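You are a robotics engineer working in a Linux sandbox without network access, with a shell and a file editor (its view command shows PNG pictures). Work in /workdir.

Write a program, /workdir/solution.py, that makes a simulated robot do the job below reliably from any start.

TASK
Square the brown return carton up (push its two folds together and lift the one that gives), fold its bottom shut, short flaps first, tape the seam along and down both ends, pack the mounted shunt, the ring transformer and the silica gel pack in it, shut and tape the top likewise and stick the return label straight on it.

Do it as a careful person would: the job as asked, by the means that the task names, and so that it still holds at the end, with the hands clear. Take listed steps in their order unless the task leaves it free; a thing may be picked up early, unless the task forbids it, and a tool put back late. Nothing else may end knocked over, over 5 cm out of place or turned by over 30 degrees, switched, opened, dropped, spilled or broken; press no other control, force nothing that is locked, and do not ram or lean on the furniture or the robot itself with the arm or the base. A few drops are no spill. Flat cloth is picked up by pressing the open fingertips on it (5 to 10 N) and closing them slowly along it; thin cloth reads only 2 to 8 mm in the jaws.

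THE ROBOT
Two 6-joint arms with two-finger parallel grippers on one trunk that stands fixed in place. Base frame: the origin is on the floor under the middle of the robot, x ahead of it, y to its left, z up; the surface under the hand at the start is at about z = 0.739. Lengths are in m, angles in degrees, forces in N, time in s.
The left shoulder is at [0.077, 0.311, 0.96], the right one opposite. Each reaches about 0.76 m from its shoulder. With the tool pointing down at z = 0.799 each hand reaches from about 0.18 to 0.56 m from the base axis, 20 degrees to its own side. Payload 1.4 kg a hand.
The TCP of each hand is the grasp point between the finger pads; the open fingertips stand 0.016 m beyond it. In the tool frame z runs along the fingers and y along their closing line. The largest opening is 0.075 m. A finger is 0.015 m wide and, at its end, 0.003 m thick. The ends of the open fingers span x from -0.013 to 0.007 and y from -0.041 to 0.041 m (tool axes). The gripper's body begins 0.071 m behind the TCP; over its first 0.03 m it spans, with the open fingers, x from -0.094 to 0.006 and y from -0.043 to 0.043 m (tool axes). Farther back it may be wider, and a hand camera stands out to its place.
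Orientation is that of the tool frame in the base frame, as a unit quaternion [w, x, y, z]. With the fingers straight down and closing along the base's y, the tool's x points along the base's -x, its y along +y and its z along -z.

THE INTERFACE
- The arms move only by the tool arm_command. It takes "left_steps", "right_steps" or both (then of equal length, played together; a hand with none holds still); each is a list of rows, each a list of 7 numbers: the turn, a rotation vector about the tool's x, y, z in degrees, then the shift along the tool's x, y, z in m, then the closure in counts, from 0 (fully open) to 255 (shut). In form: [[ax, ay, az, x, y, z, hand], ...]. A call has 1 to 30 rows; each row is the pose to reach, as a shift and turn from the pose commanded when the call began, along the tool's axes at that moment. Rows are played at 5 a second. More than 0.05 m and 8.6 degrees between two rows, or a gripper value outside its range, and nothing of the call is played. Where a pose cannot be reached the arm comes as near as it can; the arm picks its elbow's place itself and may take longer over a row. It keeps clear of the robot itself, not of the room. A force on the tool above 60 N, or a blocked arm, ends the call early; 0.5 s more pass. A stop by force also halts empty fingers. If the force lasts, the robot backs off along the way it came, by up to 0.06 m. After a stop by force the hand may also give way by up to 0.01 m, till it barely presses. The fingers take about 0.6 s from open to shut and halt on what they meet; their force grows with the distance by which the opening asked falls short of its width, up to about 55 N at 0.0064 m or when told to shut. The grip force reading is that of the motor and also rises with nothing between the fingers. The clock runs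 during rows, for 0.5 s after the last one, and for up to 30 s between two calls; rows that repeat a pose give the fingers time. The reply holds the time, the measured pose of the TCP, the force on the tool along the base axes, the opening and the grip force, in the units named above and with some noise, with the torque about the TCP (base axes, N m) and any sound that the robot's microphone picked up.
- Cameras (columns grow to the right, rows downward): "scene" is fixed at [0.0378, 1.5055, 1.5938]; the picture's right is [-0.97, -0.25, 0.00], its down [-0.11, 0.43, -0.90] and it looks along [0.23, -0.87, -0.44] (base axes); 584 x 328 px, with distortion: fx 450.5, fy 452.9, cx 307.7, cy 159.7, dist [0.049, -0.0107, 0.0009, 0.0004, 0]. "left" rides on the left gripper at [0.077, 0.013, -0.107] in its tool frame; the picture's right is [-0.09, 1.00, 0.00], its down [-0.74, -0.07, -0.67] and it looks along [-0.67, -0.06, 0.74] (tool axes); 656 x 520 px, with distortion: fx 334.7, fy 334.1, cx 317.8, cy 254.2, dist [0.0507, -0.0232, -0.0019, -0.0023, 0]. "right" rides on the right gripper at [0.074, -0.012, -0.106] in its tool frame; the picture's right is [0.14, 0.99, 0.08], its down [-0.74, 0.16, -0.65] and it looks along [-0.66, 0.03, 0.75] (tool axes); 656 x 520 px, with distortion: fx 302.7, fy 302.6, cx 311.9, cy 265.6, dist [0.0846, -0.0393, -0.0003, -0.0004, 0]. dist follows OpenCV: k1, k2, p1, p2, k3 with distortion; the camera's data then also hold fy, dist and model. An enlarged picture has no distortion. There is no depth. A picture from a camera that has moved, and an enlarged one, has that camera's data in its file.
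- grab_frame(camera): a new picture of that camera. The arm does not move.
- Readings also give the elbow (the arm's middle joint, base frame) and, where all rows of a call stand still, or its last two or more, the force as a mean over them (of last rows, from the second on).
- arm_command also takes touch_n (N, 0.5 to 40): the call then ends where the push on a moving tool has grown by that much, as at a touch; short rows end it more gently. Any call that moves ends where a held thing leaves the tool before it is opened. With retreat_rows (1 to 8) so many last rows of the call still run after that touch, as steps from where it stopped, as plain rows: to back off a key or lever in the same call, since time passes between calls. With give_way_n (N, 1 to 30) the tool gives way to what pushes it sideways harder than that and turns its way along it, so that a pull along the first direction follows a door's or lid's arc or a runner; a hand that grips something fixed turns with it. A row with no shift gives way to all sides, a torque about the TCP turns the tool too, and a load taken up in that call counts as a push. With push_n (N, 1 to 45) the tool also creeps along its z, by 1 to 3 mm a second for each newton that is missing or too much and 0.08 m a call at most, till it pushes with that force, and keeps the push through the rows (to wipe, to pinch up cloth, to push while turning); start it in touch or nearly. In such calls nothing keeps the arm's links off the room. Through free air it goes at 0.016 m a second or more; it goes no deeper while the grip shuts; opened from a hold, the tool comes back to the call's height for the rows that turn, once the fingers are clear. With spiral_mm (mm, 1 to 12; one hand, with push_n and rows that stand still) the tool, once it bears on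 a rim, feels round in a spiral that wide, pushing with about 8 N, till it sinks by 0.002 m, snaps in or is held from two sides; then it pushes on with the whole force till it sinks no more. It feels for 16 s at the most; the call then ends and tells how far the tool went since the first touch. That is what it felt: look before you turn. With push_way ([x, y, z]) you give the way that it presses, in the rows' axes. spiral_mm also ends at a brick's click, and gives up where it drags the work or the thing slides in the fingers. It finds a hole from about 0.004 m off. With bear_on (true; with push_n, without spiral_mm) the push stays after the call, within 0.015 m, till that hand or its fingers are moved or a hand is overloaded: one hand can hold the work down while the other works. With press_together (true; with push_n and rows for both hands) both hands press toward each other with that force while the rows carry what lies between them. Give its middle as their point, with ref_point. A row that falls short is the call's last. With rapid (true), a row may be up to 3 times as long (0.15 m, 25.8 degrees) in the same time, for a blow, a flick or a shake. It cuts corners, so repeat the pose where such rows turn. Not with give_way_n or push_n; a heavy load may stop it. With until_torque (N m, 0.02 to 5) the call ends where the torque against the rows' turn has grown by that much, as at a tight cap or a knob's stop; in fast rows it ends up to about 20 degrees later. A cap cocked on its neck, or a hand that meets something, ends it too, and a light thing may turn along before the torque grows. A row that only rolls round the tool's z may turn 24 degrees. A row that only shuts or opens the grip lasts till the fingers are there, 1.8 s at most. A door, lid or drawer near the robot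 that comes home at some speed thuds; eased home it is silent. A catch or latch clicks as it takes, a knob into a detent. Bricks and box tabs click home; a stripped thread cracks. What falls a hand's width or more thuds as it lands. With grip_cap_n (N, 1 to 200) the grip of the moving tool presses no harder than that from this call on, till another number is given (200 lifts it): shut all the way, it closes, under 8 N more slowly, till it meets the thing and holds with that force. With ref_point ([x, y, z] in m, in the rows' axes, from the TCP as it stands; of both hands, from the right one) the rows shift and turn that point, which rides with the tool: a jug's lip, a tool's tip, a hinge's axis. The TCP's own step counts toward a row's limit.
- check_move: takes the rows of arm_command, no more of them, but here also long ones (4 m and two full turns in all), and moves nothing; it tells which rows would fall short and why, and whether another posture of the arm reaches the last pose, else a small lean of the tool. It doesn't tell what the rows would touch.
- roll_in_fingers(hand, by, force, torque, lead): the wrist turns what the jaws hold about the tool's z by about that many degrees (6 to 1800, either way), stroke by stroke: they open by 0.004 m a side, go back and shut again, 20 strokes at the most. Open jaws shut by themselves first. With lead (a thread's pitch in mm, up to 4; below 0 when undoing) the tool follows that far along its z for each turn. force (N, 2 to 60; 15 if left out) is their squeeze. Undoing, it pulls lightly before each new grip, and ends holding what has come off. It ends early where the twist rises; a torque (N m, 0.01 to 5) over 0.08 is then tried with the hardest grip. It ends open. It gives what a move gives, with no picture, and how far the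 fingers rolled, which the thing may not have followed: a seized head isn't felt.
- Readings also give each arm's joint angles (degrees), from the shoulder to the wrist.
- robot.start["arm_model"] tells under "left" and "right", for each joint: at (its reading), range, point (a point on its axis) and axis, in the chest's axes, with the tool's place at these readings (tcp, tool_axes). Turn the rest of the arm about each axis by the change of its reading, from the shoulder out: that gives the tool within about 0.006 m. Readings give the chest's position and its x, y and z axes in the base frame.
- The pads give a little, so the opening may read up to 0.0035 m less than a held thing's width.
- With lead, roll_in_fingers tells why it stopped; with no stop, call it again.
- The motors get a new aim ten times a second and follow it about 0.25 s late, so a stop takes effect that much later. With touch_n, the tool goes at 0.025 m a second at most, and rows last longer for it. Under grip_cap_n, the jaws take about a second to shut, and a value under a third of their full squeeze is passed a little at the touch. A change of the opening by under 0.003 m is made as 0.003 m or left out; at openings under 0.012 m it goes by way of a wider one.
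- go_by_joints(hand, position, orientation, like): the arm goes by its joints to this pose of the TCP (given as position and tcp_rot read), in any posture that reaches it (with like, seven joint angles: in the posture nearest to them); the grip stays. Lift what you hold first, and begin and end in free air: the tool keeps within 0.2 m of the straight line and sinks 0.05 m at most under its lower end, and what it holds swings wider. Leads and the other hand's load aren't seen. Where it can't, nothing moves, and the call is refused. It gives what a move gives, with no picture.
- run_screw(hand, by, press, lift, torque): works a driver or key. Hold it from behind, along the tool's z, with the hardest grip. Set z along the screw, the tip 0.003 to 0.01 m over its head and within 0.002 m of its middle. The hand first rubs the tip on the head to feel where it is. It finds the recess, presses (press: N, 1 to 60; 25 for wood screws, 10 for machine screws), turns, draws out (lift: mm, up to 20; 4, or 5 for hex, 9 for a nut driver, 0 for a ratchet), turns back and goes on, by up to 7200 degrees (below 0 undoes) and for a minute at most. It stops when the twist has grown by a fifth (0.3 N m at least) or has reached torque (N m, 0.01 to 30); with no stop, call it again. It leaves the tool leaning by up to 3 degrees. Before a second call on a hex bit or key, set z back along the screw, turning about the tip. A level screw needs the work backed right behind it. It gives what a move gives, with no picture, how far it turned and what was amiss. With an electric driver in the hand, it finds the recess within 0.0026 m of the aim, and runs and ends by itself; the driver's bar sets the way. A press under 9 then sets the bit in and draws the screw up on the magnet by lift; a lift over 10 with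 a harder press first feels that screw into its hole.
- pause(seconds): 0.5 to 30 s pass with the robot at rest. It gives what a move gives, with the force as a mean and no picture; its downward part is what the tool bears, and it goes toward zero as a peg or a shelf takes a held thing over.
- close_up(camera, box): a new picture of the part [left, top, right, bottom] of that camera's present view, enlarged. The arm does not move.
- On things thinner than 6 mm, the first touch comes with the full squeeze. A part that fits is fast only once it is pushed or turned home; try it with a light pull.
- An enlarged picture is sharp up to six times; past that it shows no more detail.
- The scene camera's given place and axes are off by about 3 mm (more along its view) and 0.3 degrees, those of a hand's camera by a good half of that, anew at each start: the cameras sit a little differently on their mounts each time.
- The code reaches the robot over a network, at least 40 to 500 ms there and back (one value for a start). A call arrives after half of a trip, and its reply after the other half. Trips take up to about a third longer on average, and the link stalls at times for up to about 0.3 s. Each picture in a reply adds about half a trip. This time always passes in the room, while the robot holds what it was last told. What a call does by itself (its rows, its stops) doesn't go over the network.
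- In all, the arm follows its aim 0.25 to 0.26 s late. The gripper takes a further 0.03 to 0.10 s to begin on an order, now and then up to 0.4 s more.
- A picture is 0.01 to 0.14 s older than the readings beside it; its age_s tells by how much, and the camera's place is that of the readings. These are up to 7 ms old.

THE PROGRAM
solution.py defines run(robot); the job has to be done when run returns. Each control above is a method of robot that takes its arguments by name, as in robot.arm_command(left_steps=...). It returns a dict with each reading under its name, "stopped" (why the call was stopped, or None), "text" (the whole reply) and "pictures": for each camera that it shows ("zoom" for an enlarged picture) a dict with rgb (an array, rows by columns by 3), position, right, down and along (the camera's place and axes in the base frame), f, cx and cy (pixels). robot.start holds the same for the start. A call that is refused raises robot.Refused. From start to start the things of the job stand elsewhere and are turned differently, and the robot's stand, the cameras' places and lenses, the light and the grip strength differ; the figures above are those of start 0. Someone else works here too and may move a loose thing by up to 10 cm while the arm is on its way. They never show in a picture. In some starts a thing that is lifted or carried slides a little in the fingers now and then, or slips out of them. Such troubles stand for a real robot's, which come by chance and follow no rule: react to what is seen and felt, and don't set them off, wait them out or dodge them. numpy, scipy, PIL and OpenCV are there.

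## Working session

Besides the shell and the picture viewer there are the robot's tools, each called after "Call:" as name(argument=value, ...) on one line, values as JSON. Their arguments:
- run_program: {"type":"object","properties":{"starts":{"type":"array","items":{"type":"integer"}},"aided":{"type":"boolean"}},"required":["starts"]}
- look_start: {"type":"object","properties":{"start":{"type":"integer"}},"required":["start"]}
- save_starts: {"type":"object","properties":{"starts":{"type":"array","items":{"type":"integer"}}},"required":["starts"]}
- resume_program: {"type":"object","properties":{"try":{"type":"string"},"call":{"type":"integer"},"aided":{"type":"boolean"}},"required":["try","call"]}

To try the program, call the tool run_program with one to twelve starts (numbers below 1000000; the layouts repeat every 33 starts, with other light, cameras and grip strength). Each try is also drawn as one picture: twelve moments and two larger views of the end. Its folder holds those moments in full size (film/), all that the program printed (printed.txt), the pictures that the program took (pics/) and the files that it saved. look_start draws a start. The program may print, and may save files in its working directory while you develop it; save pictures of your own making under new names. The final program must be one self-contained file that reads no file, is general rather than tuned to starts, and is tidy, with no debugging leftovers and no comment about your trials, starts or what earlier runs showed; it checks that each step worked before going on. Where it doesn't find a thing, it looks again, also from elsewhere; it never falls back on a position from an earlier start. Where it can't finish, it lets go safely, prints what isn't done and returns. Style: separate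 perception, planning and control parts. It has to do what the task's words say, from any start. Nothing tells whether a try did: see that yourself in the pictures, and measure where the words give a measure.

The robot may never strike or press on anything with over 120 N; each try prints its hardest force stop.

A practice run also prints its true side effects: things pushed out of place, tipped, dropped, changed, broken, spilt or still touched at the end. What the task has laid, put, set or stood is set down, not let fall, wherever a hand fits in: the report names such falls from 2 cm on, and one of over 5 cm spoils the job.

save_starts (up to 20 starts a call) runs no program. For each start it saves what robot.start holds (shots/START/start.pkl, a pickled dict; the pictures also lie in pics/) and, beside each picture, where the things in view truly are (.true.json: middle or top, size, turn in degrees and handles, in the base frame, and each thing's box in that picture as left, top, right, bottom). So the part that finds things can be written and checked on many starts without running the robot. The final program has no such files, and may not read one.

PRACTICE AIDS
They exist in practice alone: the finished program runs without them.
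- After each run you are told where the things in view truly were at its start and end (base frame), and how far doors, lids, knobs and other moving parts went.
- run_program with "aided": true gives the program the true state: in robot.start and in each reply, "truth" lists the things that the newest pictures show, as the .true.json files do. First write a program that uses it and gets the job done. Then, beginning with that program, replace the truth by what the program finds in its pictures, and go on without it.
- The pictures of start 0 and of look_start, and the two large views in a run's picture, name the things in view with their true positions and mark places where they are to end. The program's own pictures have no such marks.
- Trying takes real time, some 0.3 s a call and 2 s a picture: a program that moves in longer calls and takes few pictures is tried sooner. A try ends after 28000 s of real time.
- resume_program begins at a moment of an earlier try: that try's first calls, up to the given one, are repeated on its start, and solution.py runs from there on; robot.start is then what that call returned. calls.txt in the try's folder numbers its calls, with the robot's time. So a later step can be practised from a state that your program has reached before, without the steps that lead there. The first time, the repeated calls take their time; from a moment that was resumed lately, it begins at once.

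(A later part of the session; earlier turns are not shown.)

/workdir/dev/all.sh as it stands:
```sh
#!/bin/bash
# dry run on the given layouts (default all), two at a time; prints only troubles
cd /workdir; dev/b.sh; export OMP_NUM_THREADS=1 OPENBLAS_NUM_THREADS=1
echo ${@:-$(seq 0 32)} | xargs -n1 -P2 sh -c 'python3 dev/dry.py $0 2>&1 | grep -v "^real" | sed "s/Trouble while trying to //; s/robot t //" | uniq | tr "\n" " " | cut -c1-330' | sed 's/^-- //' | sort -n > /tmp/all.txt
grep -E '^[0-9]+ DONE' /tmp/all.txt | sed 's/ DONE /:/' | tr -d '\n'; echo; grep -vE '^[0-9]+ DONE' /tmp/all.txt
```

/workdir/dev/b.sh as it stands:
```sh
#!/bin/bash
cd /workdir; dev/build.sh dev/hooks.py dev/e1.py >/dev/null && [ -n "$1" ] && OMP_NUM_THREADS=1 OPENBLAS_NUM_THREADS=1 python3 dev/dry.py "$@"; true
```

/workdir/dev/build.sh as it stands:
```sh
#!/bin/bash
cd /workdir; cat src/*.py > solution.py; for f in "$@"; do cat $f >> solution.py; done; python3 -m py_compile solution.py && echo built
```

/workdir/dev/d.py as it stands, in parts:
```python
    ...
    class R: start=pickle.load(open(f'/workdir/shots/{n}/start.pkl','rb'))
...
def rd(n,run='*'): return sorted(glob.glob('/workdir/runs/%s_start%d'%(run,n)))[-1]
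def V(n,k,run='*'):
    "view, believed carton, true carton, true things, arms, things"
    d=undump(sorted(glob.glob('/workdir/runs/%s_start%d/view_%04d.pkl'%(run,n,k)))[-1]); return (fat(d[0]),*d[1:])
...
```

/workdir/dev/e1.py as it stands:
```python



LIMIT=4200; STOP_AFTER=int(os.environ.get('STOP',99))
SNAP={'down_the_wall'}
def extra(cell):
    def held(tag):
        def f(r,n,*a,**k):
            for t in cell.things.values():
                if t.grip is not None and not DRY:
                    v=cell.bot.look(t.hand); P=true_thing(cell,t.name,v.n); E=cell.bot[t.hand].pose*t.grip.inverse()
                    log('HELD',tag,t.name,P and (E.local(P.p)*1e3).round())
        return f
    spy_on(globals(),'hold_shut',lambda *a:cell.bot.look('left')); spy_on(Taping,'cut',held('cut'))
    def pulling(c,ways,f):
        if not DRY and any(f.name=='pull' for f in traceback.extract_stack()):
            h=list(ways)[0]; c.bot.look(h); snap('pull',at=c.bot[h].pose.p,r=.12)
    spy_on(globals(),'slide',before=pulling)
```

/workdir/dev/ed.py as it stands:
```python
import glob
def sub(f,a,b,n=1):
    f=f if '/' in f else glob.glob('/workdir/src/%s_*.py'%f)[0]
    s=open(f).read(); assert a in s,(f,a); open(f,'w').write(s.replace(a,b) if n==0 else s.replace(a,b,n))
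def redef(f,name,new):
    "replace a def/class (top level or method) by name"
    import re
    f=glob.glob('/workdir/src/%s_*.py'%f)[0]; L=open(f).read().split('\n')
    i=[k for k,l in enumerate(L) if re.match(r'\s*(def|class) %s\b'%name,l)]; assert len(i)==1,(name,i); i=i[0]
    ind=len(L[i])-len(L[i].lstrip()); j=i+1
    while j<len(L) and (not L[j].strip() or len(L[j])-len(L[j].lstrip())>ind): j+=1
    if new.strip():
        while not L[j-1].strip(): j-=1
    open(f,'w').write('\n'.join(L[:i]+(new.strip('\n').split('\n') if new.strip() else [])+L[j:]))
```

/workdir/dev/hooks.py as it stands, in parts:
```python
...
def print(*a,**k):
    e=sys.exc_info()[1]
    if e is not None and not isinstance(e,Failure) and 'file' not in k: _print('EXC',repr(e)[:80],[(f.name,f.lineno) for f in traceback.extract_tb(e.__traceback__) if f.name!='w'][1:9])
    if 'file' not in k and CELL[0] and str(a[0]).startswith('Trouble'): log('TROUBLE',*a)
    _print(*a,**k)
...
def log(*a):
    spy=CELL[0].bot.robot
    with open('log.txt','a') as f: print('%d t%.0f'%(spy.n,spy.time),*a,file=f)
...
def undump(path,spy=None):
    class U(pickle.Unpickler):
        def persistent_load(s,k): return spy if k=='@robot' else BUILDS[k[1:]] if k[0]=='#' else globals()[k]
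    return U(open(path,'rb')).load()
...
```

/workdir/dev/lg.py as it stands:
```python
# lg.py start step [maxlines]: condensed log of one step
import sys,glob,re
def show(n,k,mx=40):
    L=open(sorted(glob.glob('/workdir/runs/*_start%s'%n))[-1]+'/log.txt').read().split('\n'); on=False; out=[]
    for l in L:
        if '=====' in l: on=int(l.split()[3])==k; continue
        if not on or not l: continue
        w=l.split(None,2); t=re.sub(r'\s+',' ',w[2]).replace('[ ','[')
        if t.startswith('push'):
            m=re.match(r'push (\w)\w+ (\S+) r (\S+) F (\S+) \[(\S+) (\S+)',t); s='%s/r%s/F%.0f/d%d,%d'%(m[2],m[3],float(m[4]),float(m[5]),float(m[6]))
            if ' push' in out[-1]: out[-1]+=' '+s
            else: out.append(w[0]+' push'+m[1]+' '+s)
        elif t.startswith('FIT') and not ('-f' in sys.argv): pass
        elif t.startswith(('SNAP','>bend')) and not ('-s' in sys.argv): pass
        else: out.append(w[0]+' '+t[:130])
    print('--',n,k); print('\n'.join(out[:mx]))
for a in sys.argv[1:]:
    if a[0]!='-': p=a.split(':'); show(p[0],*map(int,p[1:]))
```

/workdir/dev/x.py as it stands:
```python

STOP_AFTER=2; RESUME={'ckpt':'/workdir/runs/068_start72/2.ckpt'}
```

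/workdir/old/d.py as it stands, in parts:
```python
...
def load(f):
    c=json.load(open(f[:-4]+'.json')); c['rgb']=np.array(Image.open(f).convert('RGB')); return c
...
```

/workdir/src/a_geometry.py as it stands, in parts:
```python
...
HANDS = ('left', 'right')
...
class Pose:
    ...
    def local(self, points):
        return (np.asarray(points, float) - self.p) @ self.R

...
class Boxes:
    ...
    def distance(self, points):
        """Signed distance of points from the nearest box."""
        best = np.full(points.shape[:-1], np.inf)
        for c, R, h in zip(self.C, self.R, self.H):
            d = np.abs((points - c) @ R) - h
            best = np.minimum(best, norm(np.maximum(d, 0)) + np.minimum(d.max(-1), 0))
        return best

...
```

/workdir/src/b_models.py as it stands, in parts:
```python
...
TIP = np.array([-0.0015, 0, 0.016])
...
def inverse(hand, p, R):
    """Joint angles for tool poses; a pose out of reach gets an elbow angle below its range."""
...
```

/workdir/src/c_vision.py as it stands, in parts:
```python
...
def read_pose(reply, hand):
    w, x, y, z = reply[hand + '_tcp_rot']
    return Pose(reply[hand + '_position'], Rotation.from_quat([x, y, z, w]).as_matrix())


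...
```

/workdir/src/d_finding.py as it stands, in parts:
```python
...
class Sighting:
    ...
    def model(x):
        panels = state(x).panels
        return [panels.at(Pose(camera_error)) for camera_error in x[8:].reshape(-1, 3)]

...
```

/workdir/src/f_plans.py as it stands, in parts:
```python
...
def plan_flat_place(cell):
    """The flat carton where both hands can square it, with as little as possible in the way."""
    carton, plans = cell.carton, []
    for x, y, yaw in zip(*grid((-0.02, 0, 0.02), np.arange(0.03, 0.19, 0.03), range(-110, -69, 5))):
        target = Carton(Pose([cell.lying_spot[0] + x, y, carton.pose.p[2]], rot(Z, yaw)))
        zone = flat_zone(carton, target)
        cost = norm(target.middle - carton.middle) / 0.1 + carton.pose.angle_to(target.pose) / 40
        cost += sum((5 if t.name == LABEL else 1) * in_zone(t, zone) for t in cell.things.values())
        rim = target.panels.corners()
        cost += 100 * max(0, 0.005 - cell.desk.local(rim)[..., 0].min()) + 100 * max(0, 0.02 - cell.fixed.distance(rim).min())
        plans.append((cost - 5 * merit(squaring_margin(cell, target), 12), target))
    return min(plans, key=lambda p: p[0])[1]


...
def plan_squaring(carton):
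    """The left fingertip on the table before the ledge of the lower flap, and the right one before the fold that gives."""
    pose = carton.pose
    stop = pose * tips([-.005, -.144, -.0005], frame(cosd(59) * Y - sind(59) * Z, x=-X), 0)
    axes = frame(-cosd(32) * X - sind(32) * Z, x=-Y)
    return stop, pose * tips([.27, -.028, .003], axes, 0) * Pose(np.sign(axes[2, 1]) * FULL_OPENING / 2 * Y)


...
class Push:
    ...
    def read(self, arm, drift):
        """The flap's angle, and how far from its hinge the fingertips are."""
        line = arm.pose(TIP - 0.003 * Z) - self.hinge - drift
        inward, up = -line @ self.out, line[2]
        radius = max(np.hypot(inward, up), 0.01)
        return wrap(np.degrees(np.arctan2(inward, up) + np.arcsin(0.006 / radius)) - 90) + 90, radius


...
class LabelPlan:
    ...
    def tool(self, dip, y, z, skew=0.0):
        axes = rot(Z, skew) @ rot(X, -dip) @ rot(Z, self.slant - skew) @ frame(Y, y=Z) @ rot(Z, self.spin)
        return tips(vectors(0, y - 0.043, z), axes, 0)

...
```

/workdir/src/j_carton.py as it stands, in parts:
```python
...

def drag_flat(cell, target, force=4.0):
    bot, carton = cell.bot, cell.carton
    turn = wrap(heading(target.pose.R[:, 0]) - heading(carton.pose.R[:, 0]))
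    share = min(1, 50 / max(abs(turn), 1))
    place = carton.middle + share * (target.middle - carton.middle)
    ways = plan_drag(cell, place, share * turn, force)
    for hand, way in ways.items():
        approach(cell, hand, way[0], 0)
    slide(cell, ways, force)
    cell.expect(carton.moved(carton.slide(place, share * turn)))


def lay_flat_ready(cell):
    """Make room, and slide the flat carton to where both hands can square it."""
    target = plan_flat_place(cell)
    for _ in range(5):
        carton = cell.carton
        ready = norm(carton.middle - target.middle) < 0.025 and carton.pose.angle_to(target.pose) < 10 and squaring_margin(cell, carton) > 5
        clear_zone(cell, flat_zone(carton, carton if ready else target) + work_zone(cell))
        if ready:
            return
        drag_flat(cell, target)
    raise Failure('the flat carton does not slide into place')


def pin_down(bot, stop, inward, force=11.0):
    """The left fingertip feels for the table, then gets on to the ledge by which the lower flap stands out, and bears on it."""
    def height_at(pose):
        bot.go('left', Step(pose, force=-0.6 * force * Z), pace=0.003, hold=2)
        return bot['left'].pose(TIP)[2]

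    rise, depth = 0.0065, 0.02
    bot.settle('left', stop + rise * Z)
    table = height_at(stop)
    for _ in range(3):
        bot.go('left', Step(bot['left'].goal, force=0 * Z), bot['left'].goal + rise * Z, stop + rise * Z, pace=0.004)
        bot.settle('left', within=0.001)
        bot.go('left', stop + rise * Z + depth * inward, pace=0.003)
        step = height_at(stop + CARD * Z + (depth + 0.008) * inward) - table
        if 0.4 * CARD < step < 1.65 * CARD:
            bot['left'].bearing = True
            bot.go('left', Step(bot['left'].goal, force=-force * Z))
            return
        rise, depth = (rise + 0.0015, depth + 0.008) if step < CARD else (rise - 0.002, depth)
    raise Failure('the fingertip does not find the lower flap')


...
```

Call:
resume_program(try="068_start72", call=172, aided=true)

```text
start 72: the program ran to its end; ended at 818 s after 171 calls; force stops 0; side effects: none; picture: runs/070_start72/film.png
truly, at the start (base frame, m): brown return carton middle [0.528, 0.043, 0.746], turned -118.0 degrees; mounted shunt middle [0.541, 0.314, 0.758], turned -90.0 degrees; brown return carton inside top [0.485, 0.066, 0.823], turned -118.0 degrees; ring transformer middle [0.761, 0.179, 0.761], turned -79.0 degrees; silica gel pack middle [0.443, 0.252, 0.758], turned 95.0 degrees; return label middle [0.401, -0.562, 0.819], turned -84.0 degrees; brown return carton right bottom flap middle [0.363, -0.078, 0.748], turned to -0.0 degrees (shut 90.0, open 0.0); brown return carton back bottom flap middle [0.375, -0.046, 0.755], turned to 0.0 degrees (shut 90.0, open 0.0); brown return carton back wall middle [0.458, -0.089, 0.755], turned to 178.0 degrees (shut 90.0, open 0.0); brown return carton back top flap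 middle [0.541, -0.133, 0.755], turned to 0.0 degrees (shut 90.0, open 0.0); brown return carton front bottom flap middle [0.446, 0.087, 0.746], turned to 0.0 degrees (shut 90.0, open 0.0); brown return carton left bottom flap middle [0.465, 0.116, 0.752], turned to 0.0 degrees (shut 90.0, open 0.0); brown return carton left wall middle [0.545, 0.074, 0.752], turned to 2.0 degrees (shut 90.0, open 0.0); red tape gun middle [0.495, -0.337, 0.773], turned -24.0 degrees; brown return carton front top flap middle [0.611, -0.001, 0.746], turned to 0.0 degrees (shut 90.0, open 0.0); brown return carton left top flap middle [0.624, 0.032, 0.752], turned to 0.0 degrees (shut 90.0, open 0.0)
truly, at the end (base frame, m): brown return carton middle [0.355, 0.007, 0.876], turned -91.0 degrees; mounted shunt middle [0.548, 0.341, 0.758], turned -88.0 degrees; brown return carton inside top [0.432, 0.006, 0.925], turned -91.0 degrees; ring transformer middle [0.761, 0.179, 0.761], turned -79.0 degrees; silica gel pack middle [0.477, 0.365, 0.758], turned 68.0 degrees; return label middle [0.401, -0.562, 0.819], turned -84.0 degrees; brown return carton front bottom flap middle [0.354, 0.007, 0.969], turned to -1.0 degrees (shut 90.0, open 0.0); brown return carton left bottom flap middle [0.435, 0.082, 0.924], turned to 95.4 degrees (shut 90.0, open 0.0); brown return carton right bottom flap middle [0.429, -0.065, 0.926], turned to 92.2 degrees (shut 90.0, open 0.0); brown return carton back bottom flap middle [0.509, 0.01, 0.969], turned to -0.1 degrees (shut 90.0, open 0.0); brown return carton left wall middle [0.434, 0.12, 0.876], turned to 92.2 degrees (shut 90.0, open 0.0); brown return carton right wall middle [0.43, -0.103, 0.876], turned to 92.2 degrees (shut 90.0, open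 0.0); brown return carton back wall middle [0.509, 0.01, 0.876], turned to 87.8 degrees (shut 90.0, open 0.0); brown return carton left top flap middle [0.434, 0.12, 0.786], turned to 0.0 degrees (shut 90.0, open 0.0); brown return carton front top flap middle [0.355, 0.007, 0.782], turned to 0.4 degrees (shut 90.0, open 0.0); brown return carton right top flap middle [0.43, -0.103, 0.786], turned to -0.1 degrees (shut 90.0, open 0.0)
truly, parts that move: brown return carton right bottom flap turns from 90 (shut) to 0 (open) degrees: -0 at the start, -1.4 to 155.1 on the way, 92.2 at the end; brown return carton back bottom flap turns from 90 (shut) to 0 (open) degrees: 0 at the start, -6.1 to 3.3 on the way, -0.1 at the end; brown return carton back wall turns from 90 (shut) to 0 (open) degrees: 178 at the start, 45 to 178 on the way, 87.8 at the end; brown return carton back top flap turns from 90 (shut) to 0 (open) degrees: 0 at the start, 0 to 0.8 on the way, 0.7 at the end; brown return carton front bottom flap turns from 90 (shut) to 0 (open) degrees: 0 at the start, -2.7 to 1.7 on the way, -1 at the end; brown return carton left bottom flap turns from 90 (shut) to 0 (open) degrees: 0 at the start, -0.4 to 160 on the way, 95.4 at the end; brown return carton left wall turns from 90 (shut) to 0 (open) degrees: 2 at the start, 2 to 135 on the way, 92.2 at the end; brown return carton front top flap turns from 90 (shut) to 0 (open) degrees: 0 at the start, 0 to 1.3 on the way, 0.4 at the end
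RESUME (9, '/workdir/runs/068_start72/2.ckpt')
Trouble while trying to fold the short bottom flaps: the fingertip does not find the lower flap.
DONE
real 442 cpu 26
```

```bash
cd /workdir && python3 dev/lg.py 72:2:30 | grep -v "GRIP"; python3 - <<'EOF'
exec(open('/workdir/dev/d.py').read())
cell=undump(rd(90)+'/2.ckpt')[0]
for k,f,st,kw,o in pickle.load(open(rd(90)+'/log.pkl','rb')):
    if 'slide' in st:
        s=''
        for h in HANDS:
            P=cell.bot[h].model.tool(inverse(h,read_pose(o,h).p,read_pose(o,h).R)); s+=' %s tip %s up %s F %s'%(h[0],(P(TIP)*1e3).round(),P.R[2,:2].round(2),np.round(o[h+'_force']))
        print(k,s)
print(cell.table)
EOF
```

```text
-- 72 2
165 >open_walls
176 pin [-1.2 -165.9 -16.1]
182 pin [-5.5 -119.8 1.8]
188 pin [-4.7 -115.9 1.5]
194 pin [-4. -124.7 -1.2]
194 FAIL open_walls the fingertip does not find the lower flap
194 TROUBLE Trouble while trying to fold the short bottom flaps: the fingertip does not find the lower flap.
194 >let_go
203 CARTON [0.468 0.111 0.809] yaw -116 up None op 57 fl [0 0 0 0 0 9 0 0]
203 >open_walls
210 pin [-4.5 -149. -1.4]
216 pin [-4.4 -118.1 1.6]
230 CARTON [0.499 0.158 0.821] yaw -113 up None op 91 fl [0 0 0 0 0 0 0 0]
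230 PLAN stand the carton up [24. 34. 19.] ['right']
230 >lead_by_flaps
247 CARTON [0.43 0.012 0.874] yaw -90 up 0 op 80 fl [0 0 0 0 0 0 0 0]
247 PLAN crease the flap [2. 100. -0.] ['right']
247 >lead_by_flaps
262 CARTON [0.419 0.014 0.874] yaw -84 up 0 op 86 fl [0 27 0 0 0 0 0 0]
262 PLAN turn the carton [19. 109. 24.] ['left']
262 >lead_by_flaps
278 CARTON [0.434 -0.004 0.874] yaw -91 up 0 op 86 fl [0 26 0 0 0 0 0 0]
278 PAIR plan_short_flap [26. 136. 12.] [12. 116. 10.] gap 32
288 pushr 48/r68/F4/d-2,-2 66/r68/F4/d0,-2 85/r65/F4/d1,-1 104/r59/F4/d1,1 122/r60/F4/d1,2 139/r61/F3/d0,2 156/r59/F3/d-1,2
303 CARTON [0.435 0.001 0.874] yaw -91 up 0 op 88 fl [0 97 0 0 0 0 0 0]
303 PAIR plan_short_flap [15. 114. 12.] [32. 153. 47.] gap 50
85  l tip [319. 214. 751.] up [ 0.01 -0.  ] F [-2.  1.  7.] r tip [347. -49. 752.] up [ 0. -0.] F [-3. -4. 10.]
86  l tip [320. 216. 750.] up [ 0.   -0.03] F [-7.  0.  6.] r tip [347. -48. 753.] up [ 0.02 -0.03] F [-6. -5.  8.]
87  l tip [331. 221. 750.] up [ 0.   -0.03] F [-6. -0.  6.] r tip [350. -48. 753.] up [ 0.03 -0.04] F [-8. -5.  9.]
88  l tip [346. 223. 750.] up [ 0. -0.] F [-7. -0.  6.] r tip [365. -40. 754.] up [ 0.01 -0.02] F [-7. -4.  9.]
89  l tip [360. 226. 750.] up [-0.01  0.01] F [-5. -1.  6.] r tip [381. -30. 754.] up [-0.01  0.01] F [-9. -6.  8.]
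90  l tip [356. 226. 787.] up [-0.   -0.01] F [-0.  0. -4.] r tip [377. -32. 786.] up [ 0.01 -0.01] F [ 0. -0. -2.]
99  l tip [325. 214. 750.] up [ 0.   -0.01] F [-2. -1.  5.] r tip [350. -48. 753.] up [-0. -0.] F [-2. -2.  7.]
100  l tip [326. 215. 750.] up [-0.   -0.03] F [-7. -2.  7.] r tip [350. -48. 753.] up [ 0.01 -0.03] F [-6. -4.  7.]
101  l tip [333. 219. 749.] up [-0.   -0.03] F [-7. -1.  7.] r tip [352. -47. 753.] up [ 0.04 -0.04] F [-8. -5.  8.]
102  l tip [351. 227. 750.] up [0.01 0.01] F [-5.  1.  4.] r tip [373. -35. 753.] up [-0.01  0.  ] F [-8. -5.  6.]
103  l tip [359. 227. 750.] up [0.   0.01] F [-6.  0.  5.] r tip [380. -30. 754.] up [-0.  0.] F [-7. -5.  6.]
104  l tip [356. 226. 788.] up [0. 0.] F [ 1.  1. -2.] r tip [377. -33. 786.] up [ 0. -0.] F [ 1.  1. -2.]
0.7391235092991444
```

```bash
cd /workdir && cat > /tmp/e.py <<'EOF'
exec(open('/workdir/dev/ed.py').read())
sub('j','def drag_flat(cell, target, force=4.0):','def drag_flat(cell, target, force):')
sub('j','''    target = plan_flat_place(cell)
    for _ in range(5):''','''    target = plan_flat_place(cell)
    for force in (4.0, 6.0, 8.0, 10.0, 10.0):''')
sub('j','        drag_flat(cell, target)\n','        drag_flat(cell, target, force)\n')
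sub('j','''    table = height_at(stop)
''','''    table = height_at(stop)
    if table < stop(TIP)[2] - 0.008:
        table = stop(TIP)[2]
''')
sub('f','''        cost += 100 * max(0, 0.005 - cell.desk.local(rim)[..., 0].min()) + 100 * max(0, 0.02 - cell.fixed.distance(rim).min())
''','''        cost += 100 * max(0, 0.005 - cell.desk.local(rim)[..., 0].min()) + 100 * max(0, 0.02 - cell.fixed.distance(rim).min())
        cost += 200 * max(0, 0.018 - cell.desk.local(plan_squaring(target)[0](TIP))[0])
''')
EOF
python3 /tmp/e.py; python3 - <<'EOF'
exec(open('/workdir/dev/d.py').read())
cell=undump(rd(72,'068')+'/2.ckpt')[0]; c=V(72,176,'068')[1]; print(cell.desk.local(plan_squaring(c)[0](TIP)))
EOF
dev/all.sh; cp -r src bak/src071
```

```text
[-0.     0.288  0.002]
Still running in the background as job /tmp/bash_jobs.1000/e2babc693dc1 (pid 15533).
```

```bash
cat /tmp/bash_jobs.1000/e2babc693dc1/stdout; cd /workdir; dev/b.sh; tail -c 300 solution.py
```

```text
[-0.     0.288  0.002]
0:1552 1:1481 2:1389 3:1474 4:1543 5:1567 6:1535 7:1458 8:1481 9:1528 10:1455 11:1480 12:1447 13:1489 14:1503 15:1422 16:1481 17:1469 18:1478 19:1500 20:1455 21:1462 22:1428 23:1473 24:1500 25:1489 26:1488 27:1582 28:1537 29:1486 30:1412 31:1452 32:1468 
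lambda *a:cell.bot.look('left')); spy_on(Taping,'cut',held('cut'))
    def pulling(c,ways,f):
        if not DRY and any(f.name=='pull' for f in traceback.extract_stack()):
            h=list(ways)[0]; c.bot.look(h); snap('pull',at=c.bot[h].pose.p,r=.12)
    spy_on(globals(),'slide',before=pulling)
```

```bash
cd /workdir && ls && wc -l src/*.py solution.py && cat dev/e1.py && cat dev/b.sh dev/build.sh && ls runs | tail -5
```

```text
__pycache__
bak
dev
old
pics
runs
shots
solution.py
src
start0
   188 src/a_geometry.py
   273 src/b_models.py
   260 src/c_vision.py
   323 src/d_finding.py
   131 src/e_planning.py
   564 src/f_plans.py
   281 src/g_control.py
   210 src/h_workcell.py
   170 src/i_handling.py
   376 src/j_carton.py
   141 src/k_job.py
  3088 solution.py
  6005 total



LIMIT=4200; STOP_AFTER=int(os.environ.get('STOP',99))
SNAP={'down_the_wall'}
def extra(cell):
    def held(tag):
        def f(r,n,*a,**k):
            for t in cell.things.values():
                if t.grip is not None and not DRY:
                    v=cell.bot.look(t.hand); P=true_thing(cell,t.name,v.n); E=cell.bot[t.hand].pose*t.grip.inverse()
                    log('HELD',tag,t.name,P and (E.local(P.p)*1e3).round())
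        return f
    spy_on(globals(),'hold_shut',lambda *a:cell.bot.look('left')); spy_on(Taping,'cut',held('cut'))
    def pulling(c,ways,f):
        if not DRY and any(f.name=='pull' for f in traceback.extract_stack()):
            h=list(ways)[0]; c.bot.look(h); snap('pull',at=c.bot[h].pose.p,r=.12)
    spy_on(globals(),'slide',before=pulling)
#!/bin/bash
cd /workdir; dev/build.sh dev/hooks.py dev/e1.py >/dev/null && [ -n "$1" ] && OMP_NUM_THREADS=1 OPENBLAS_NUM_THREADS=1 python3 dev/dry.py "$@"; true
#!/bin/bash
cd /workdir; cat src/*.py > solution.py; for f in "$@"; do cat $f >> solution.py; done; python3 -m py_compile solution.py && echo built
068_start90
068_start92
068_start94
069_start90
070_start72
```

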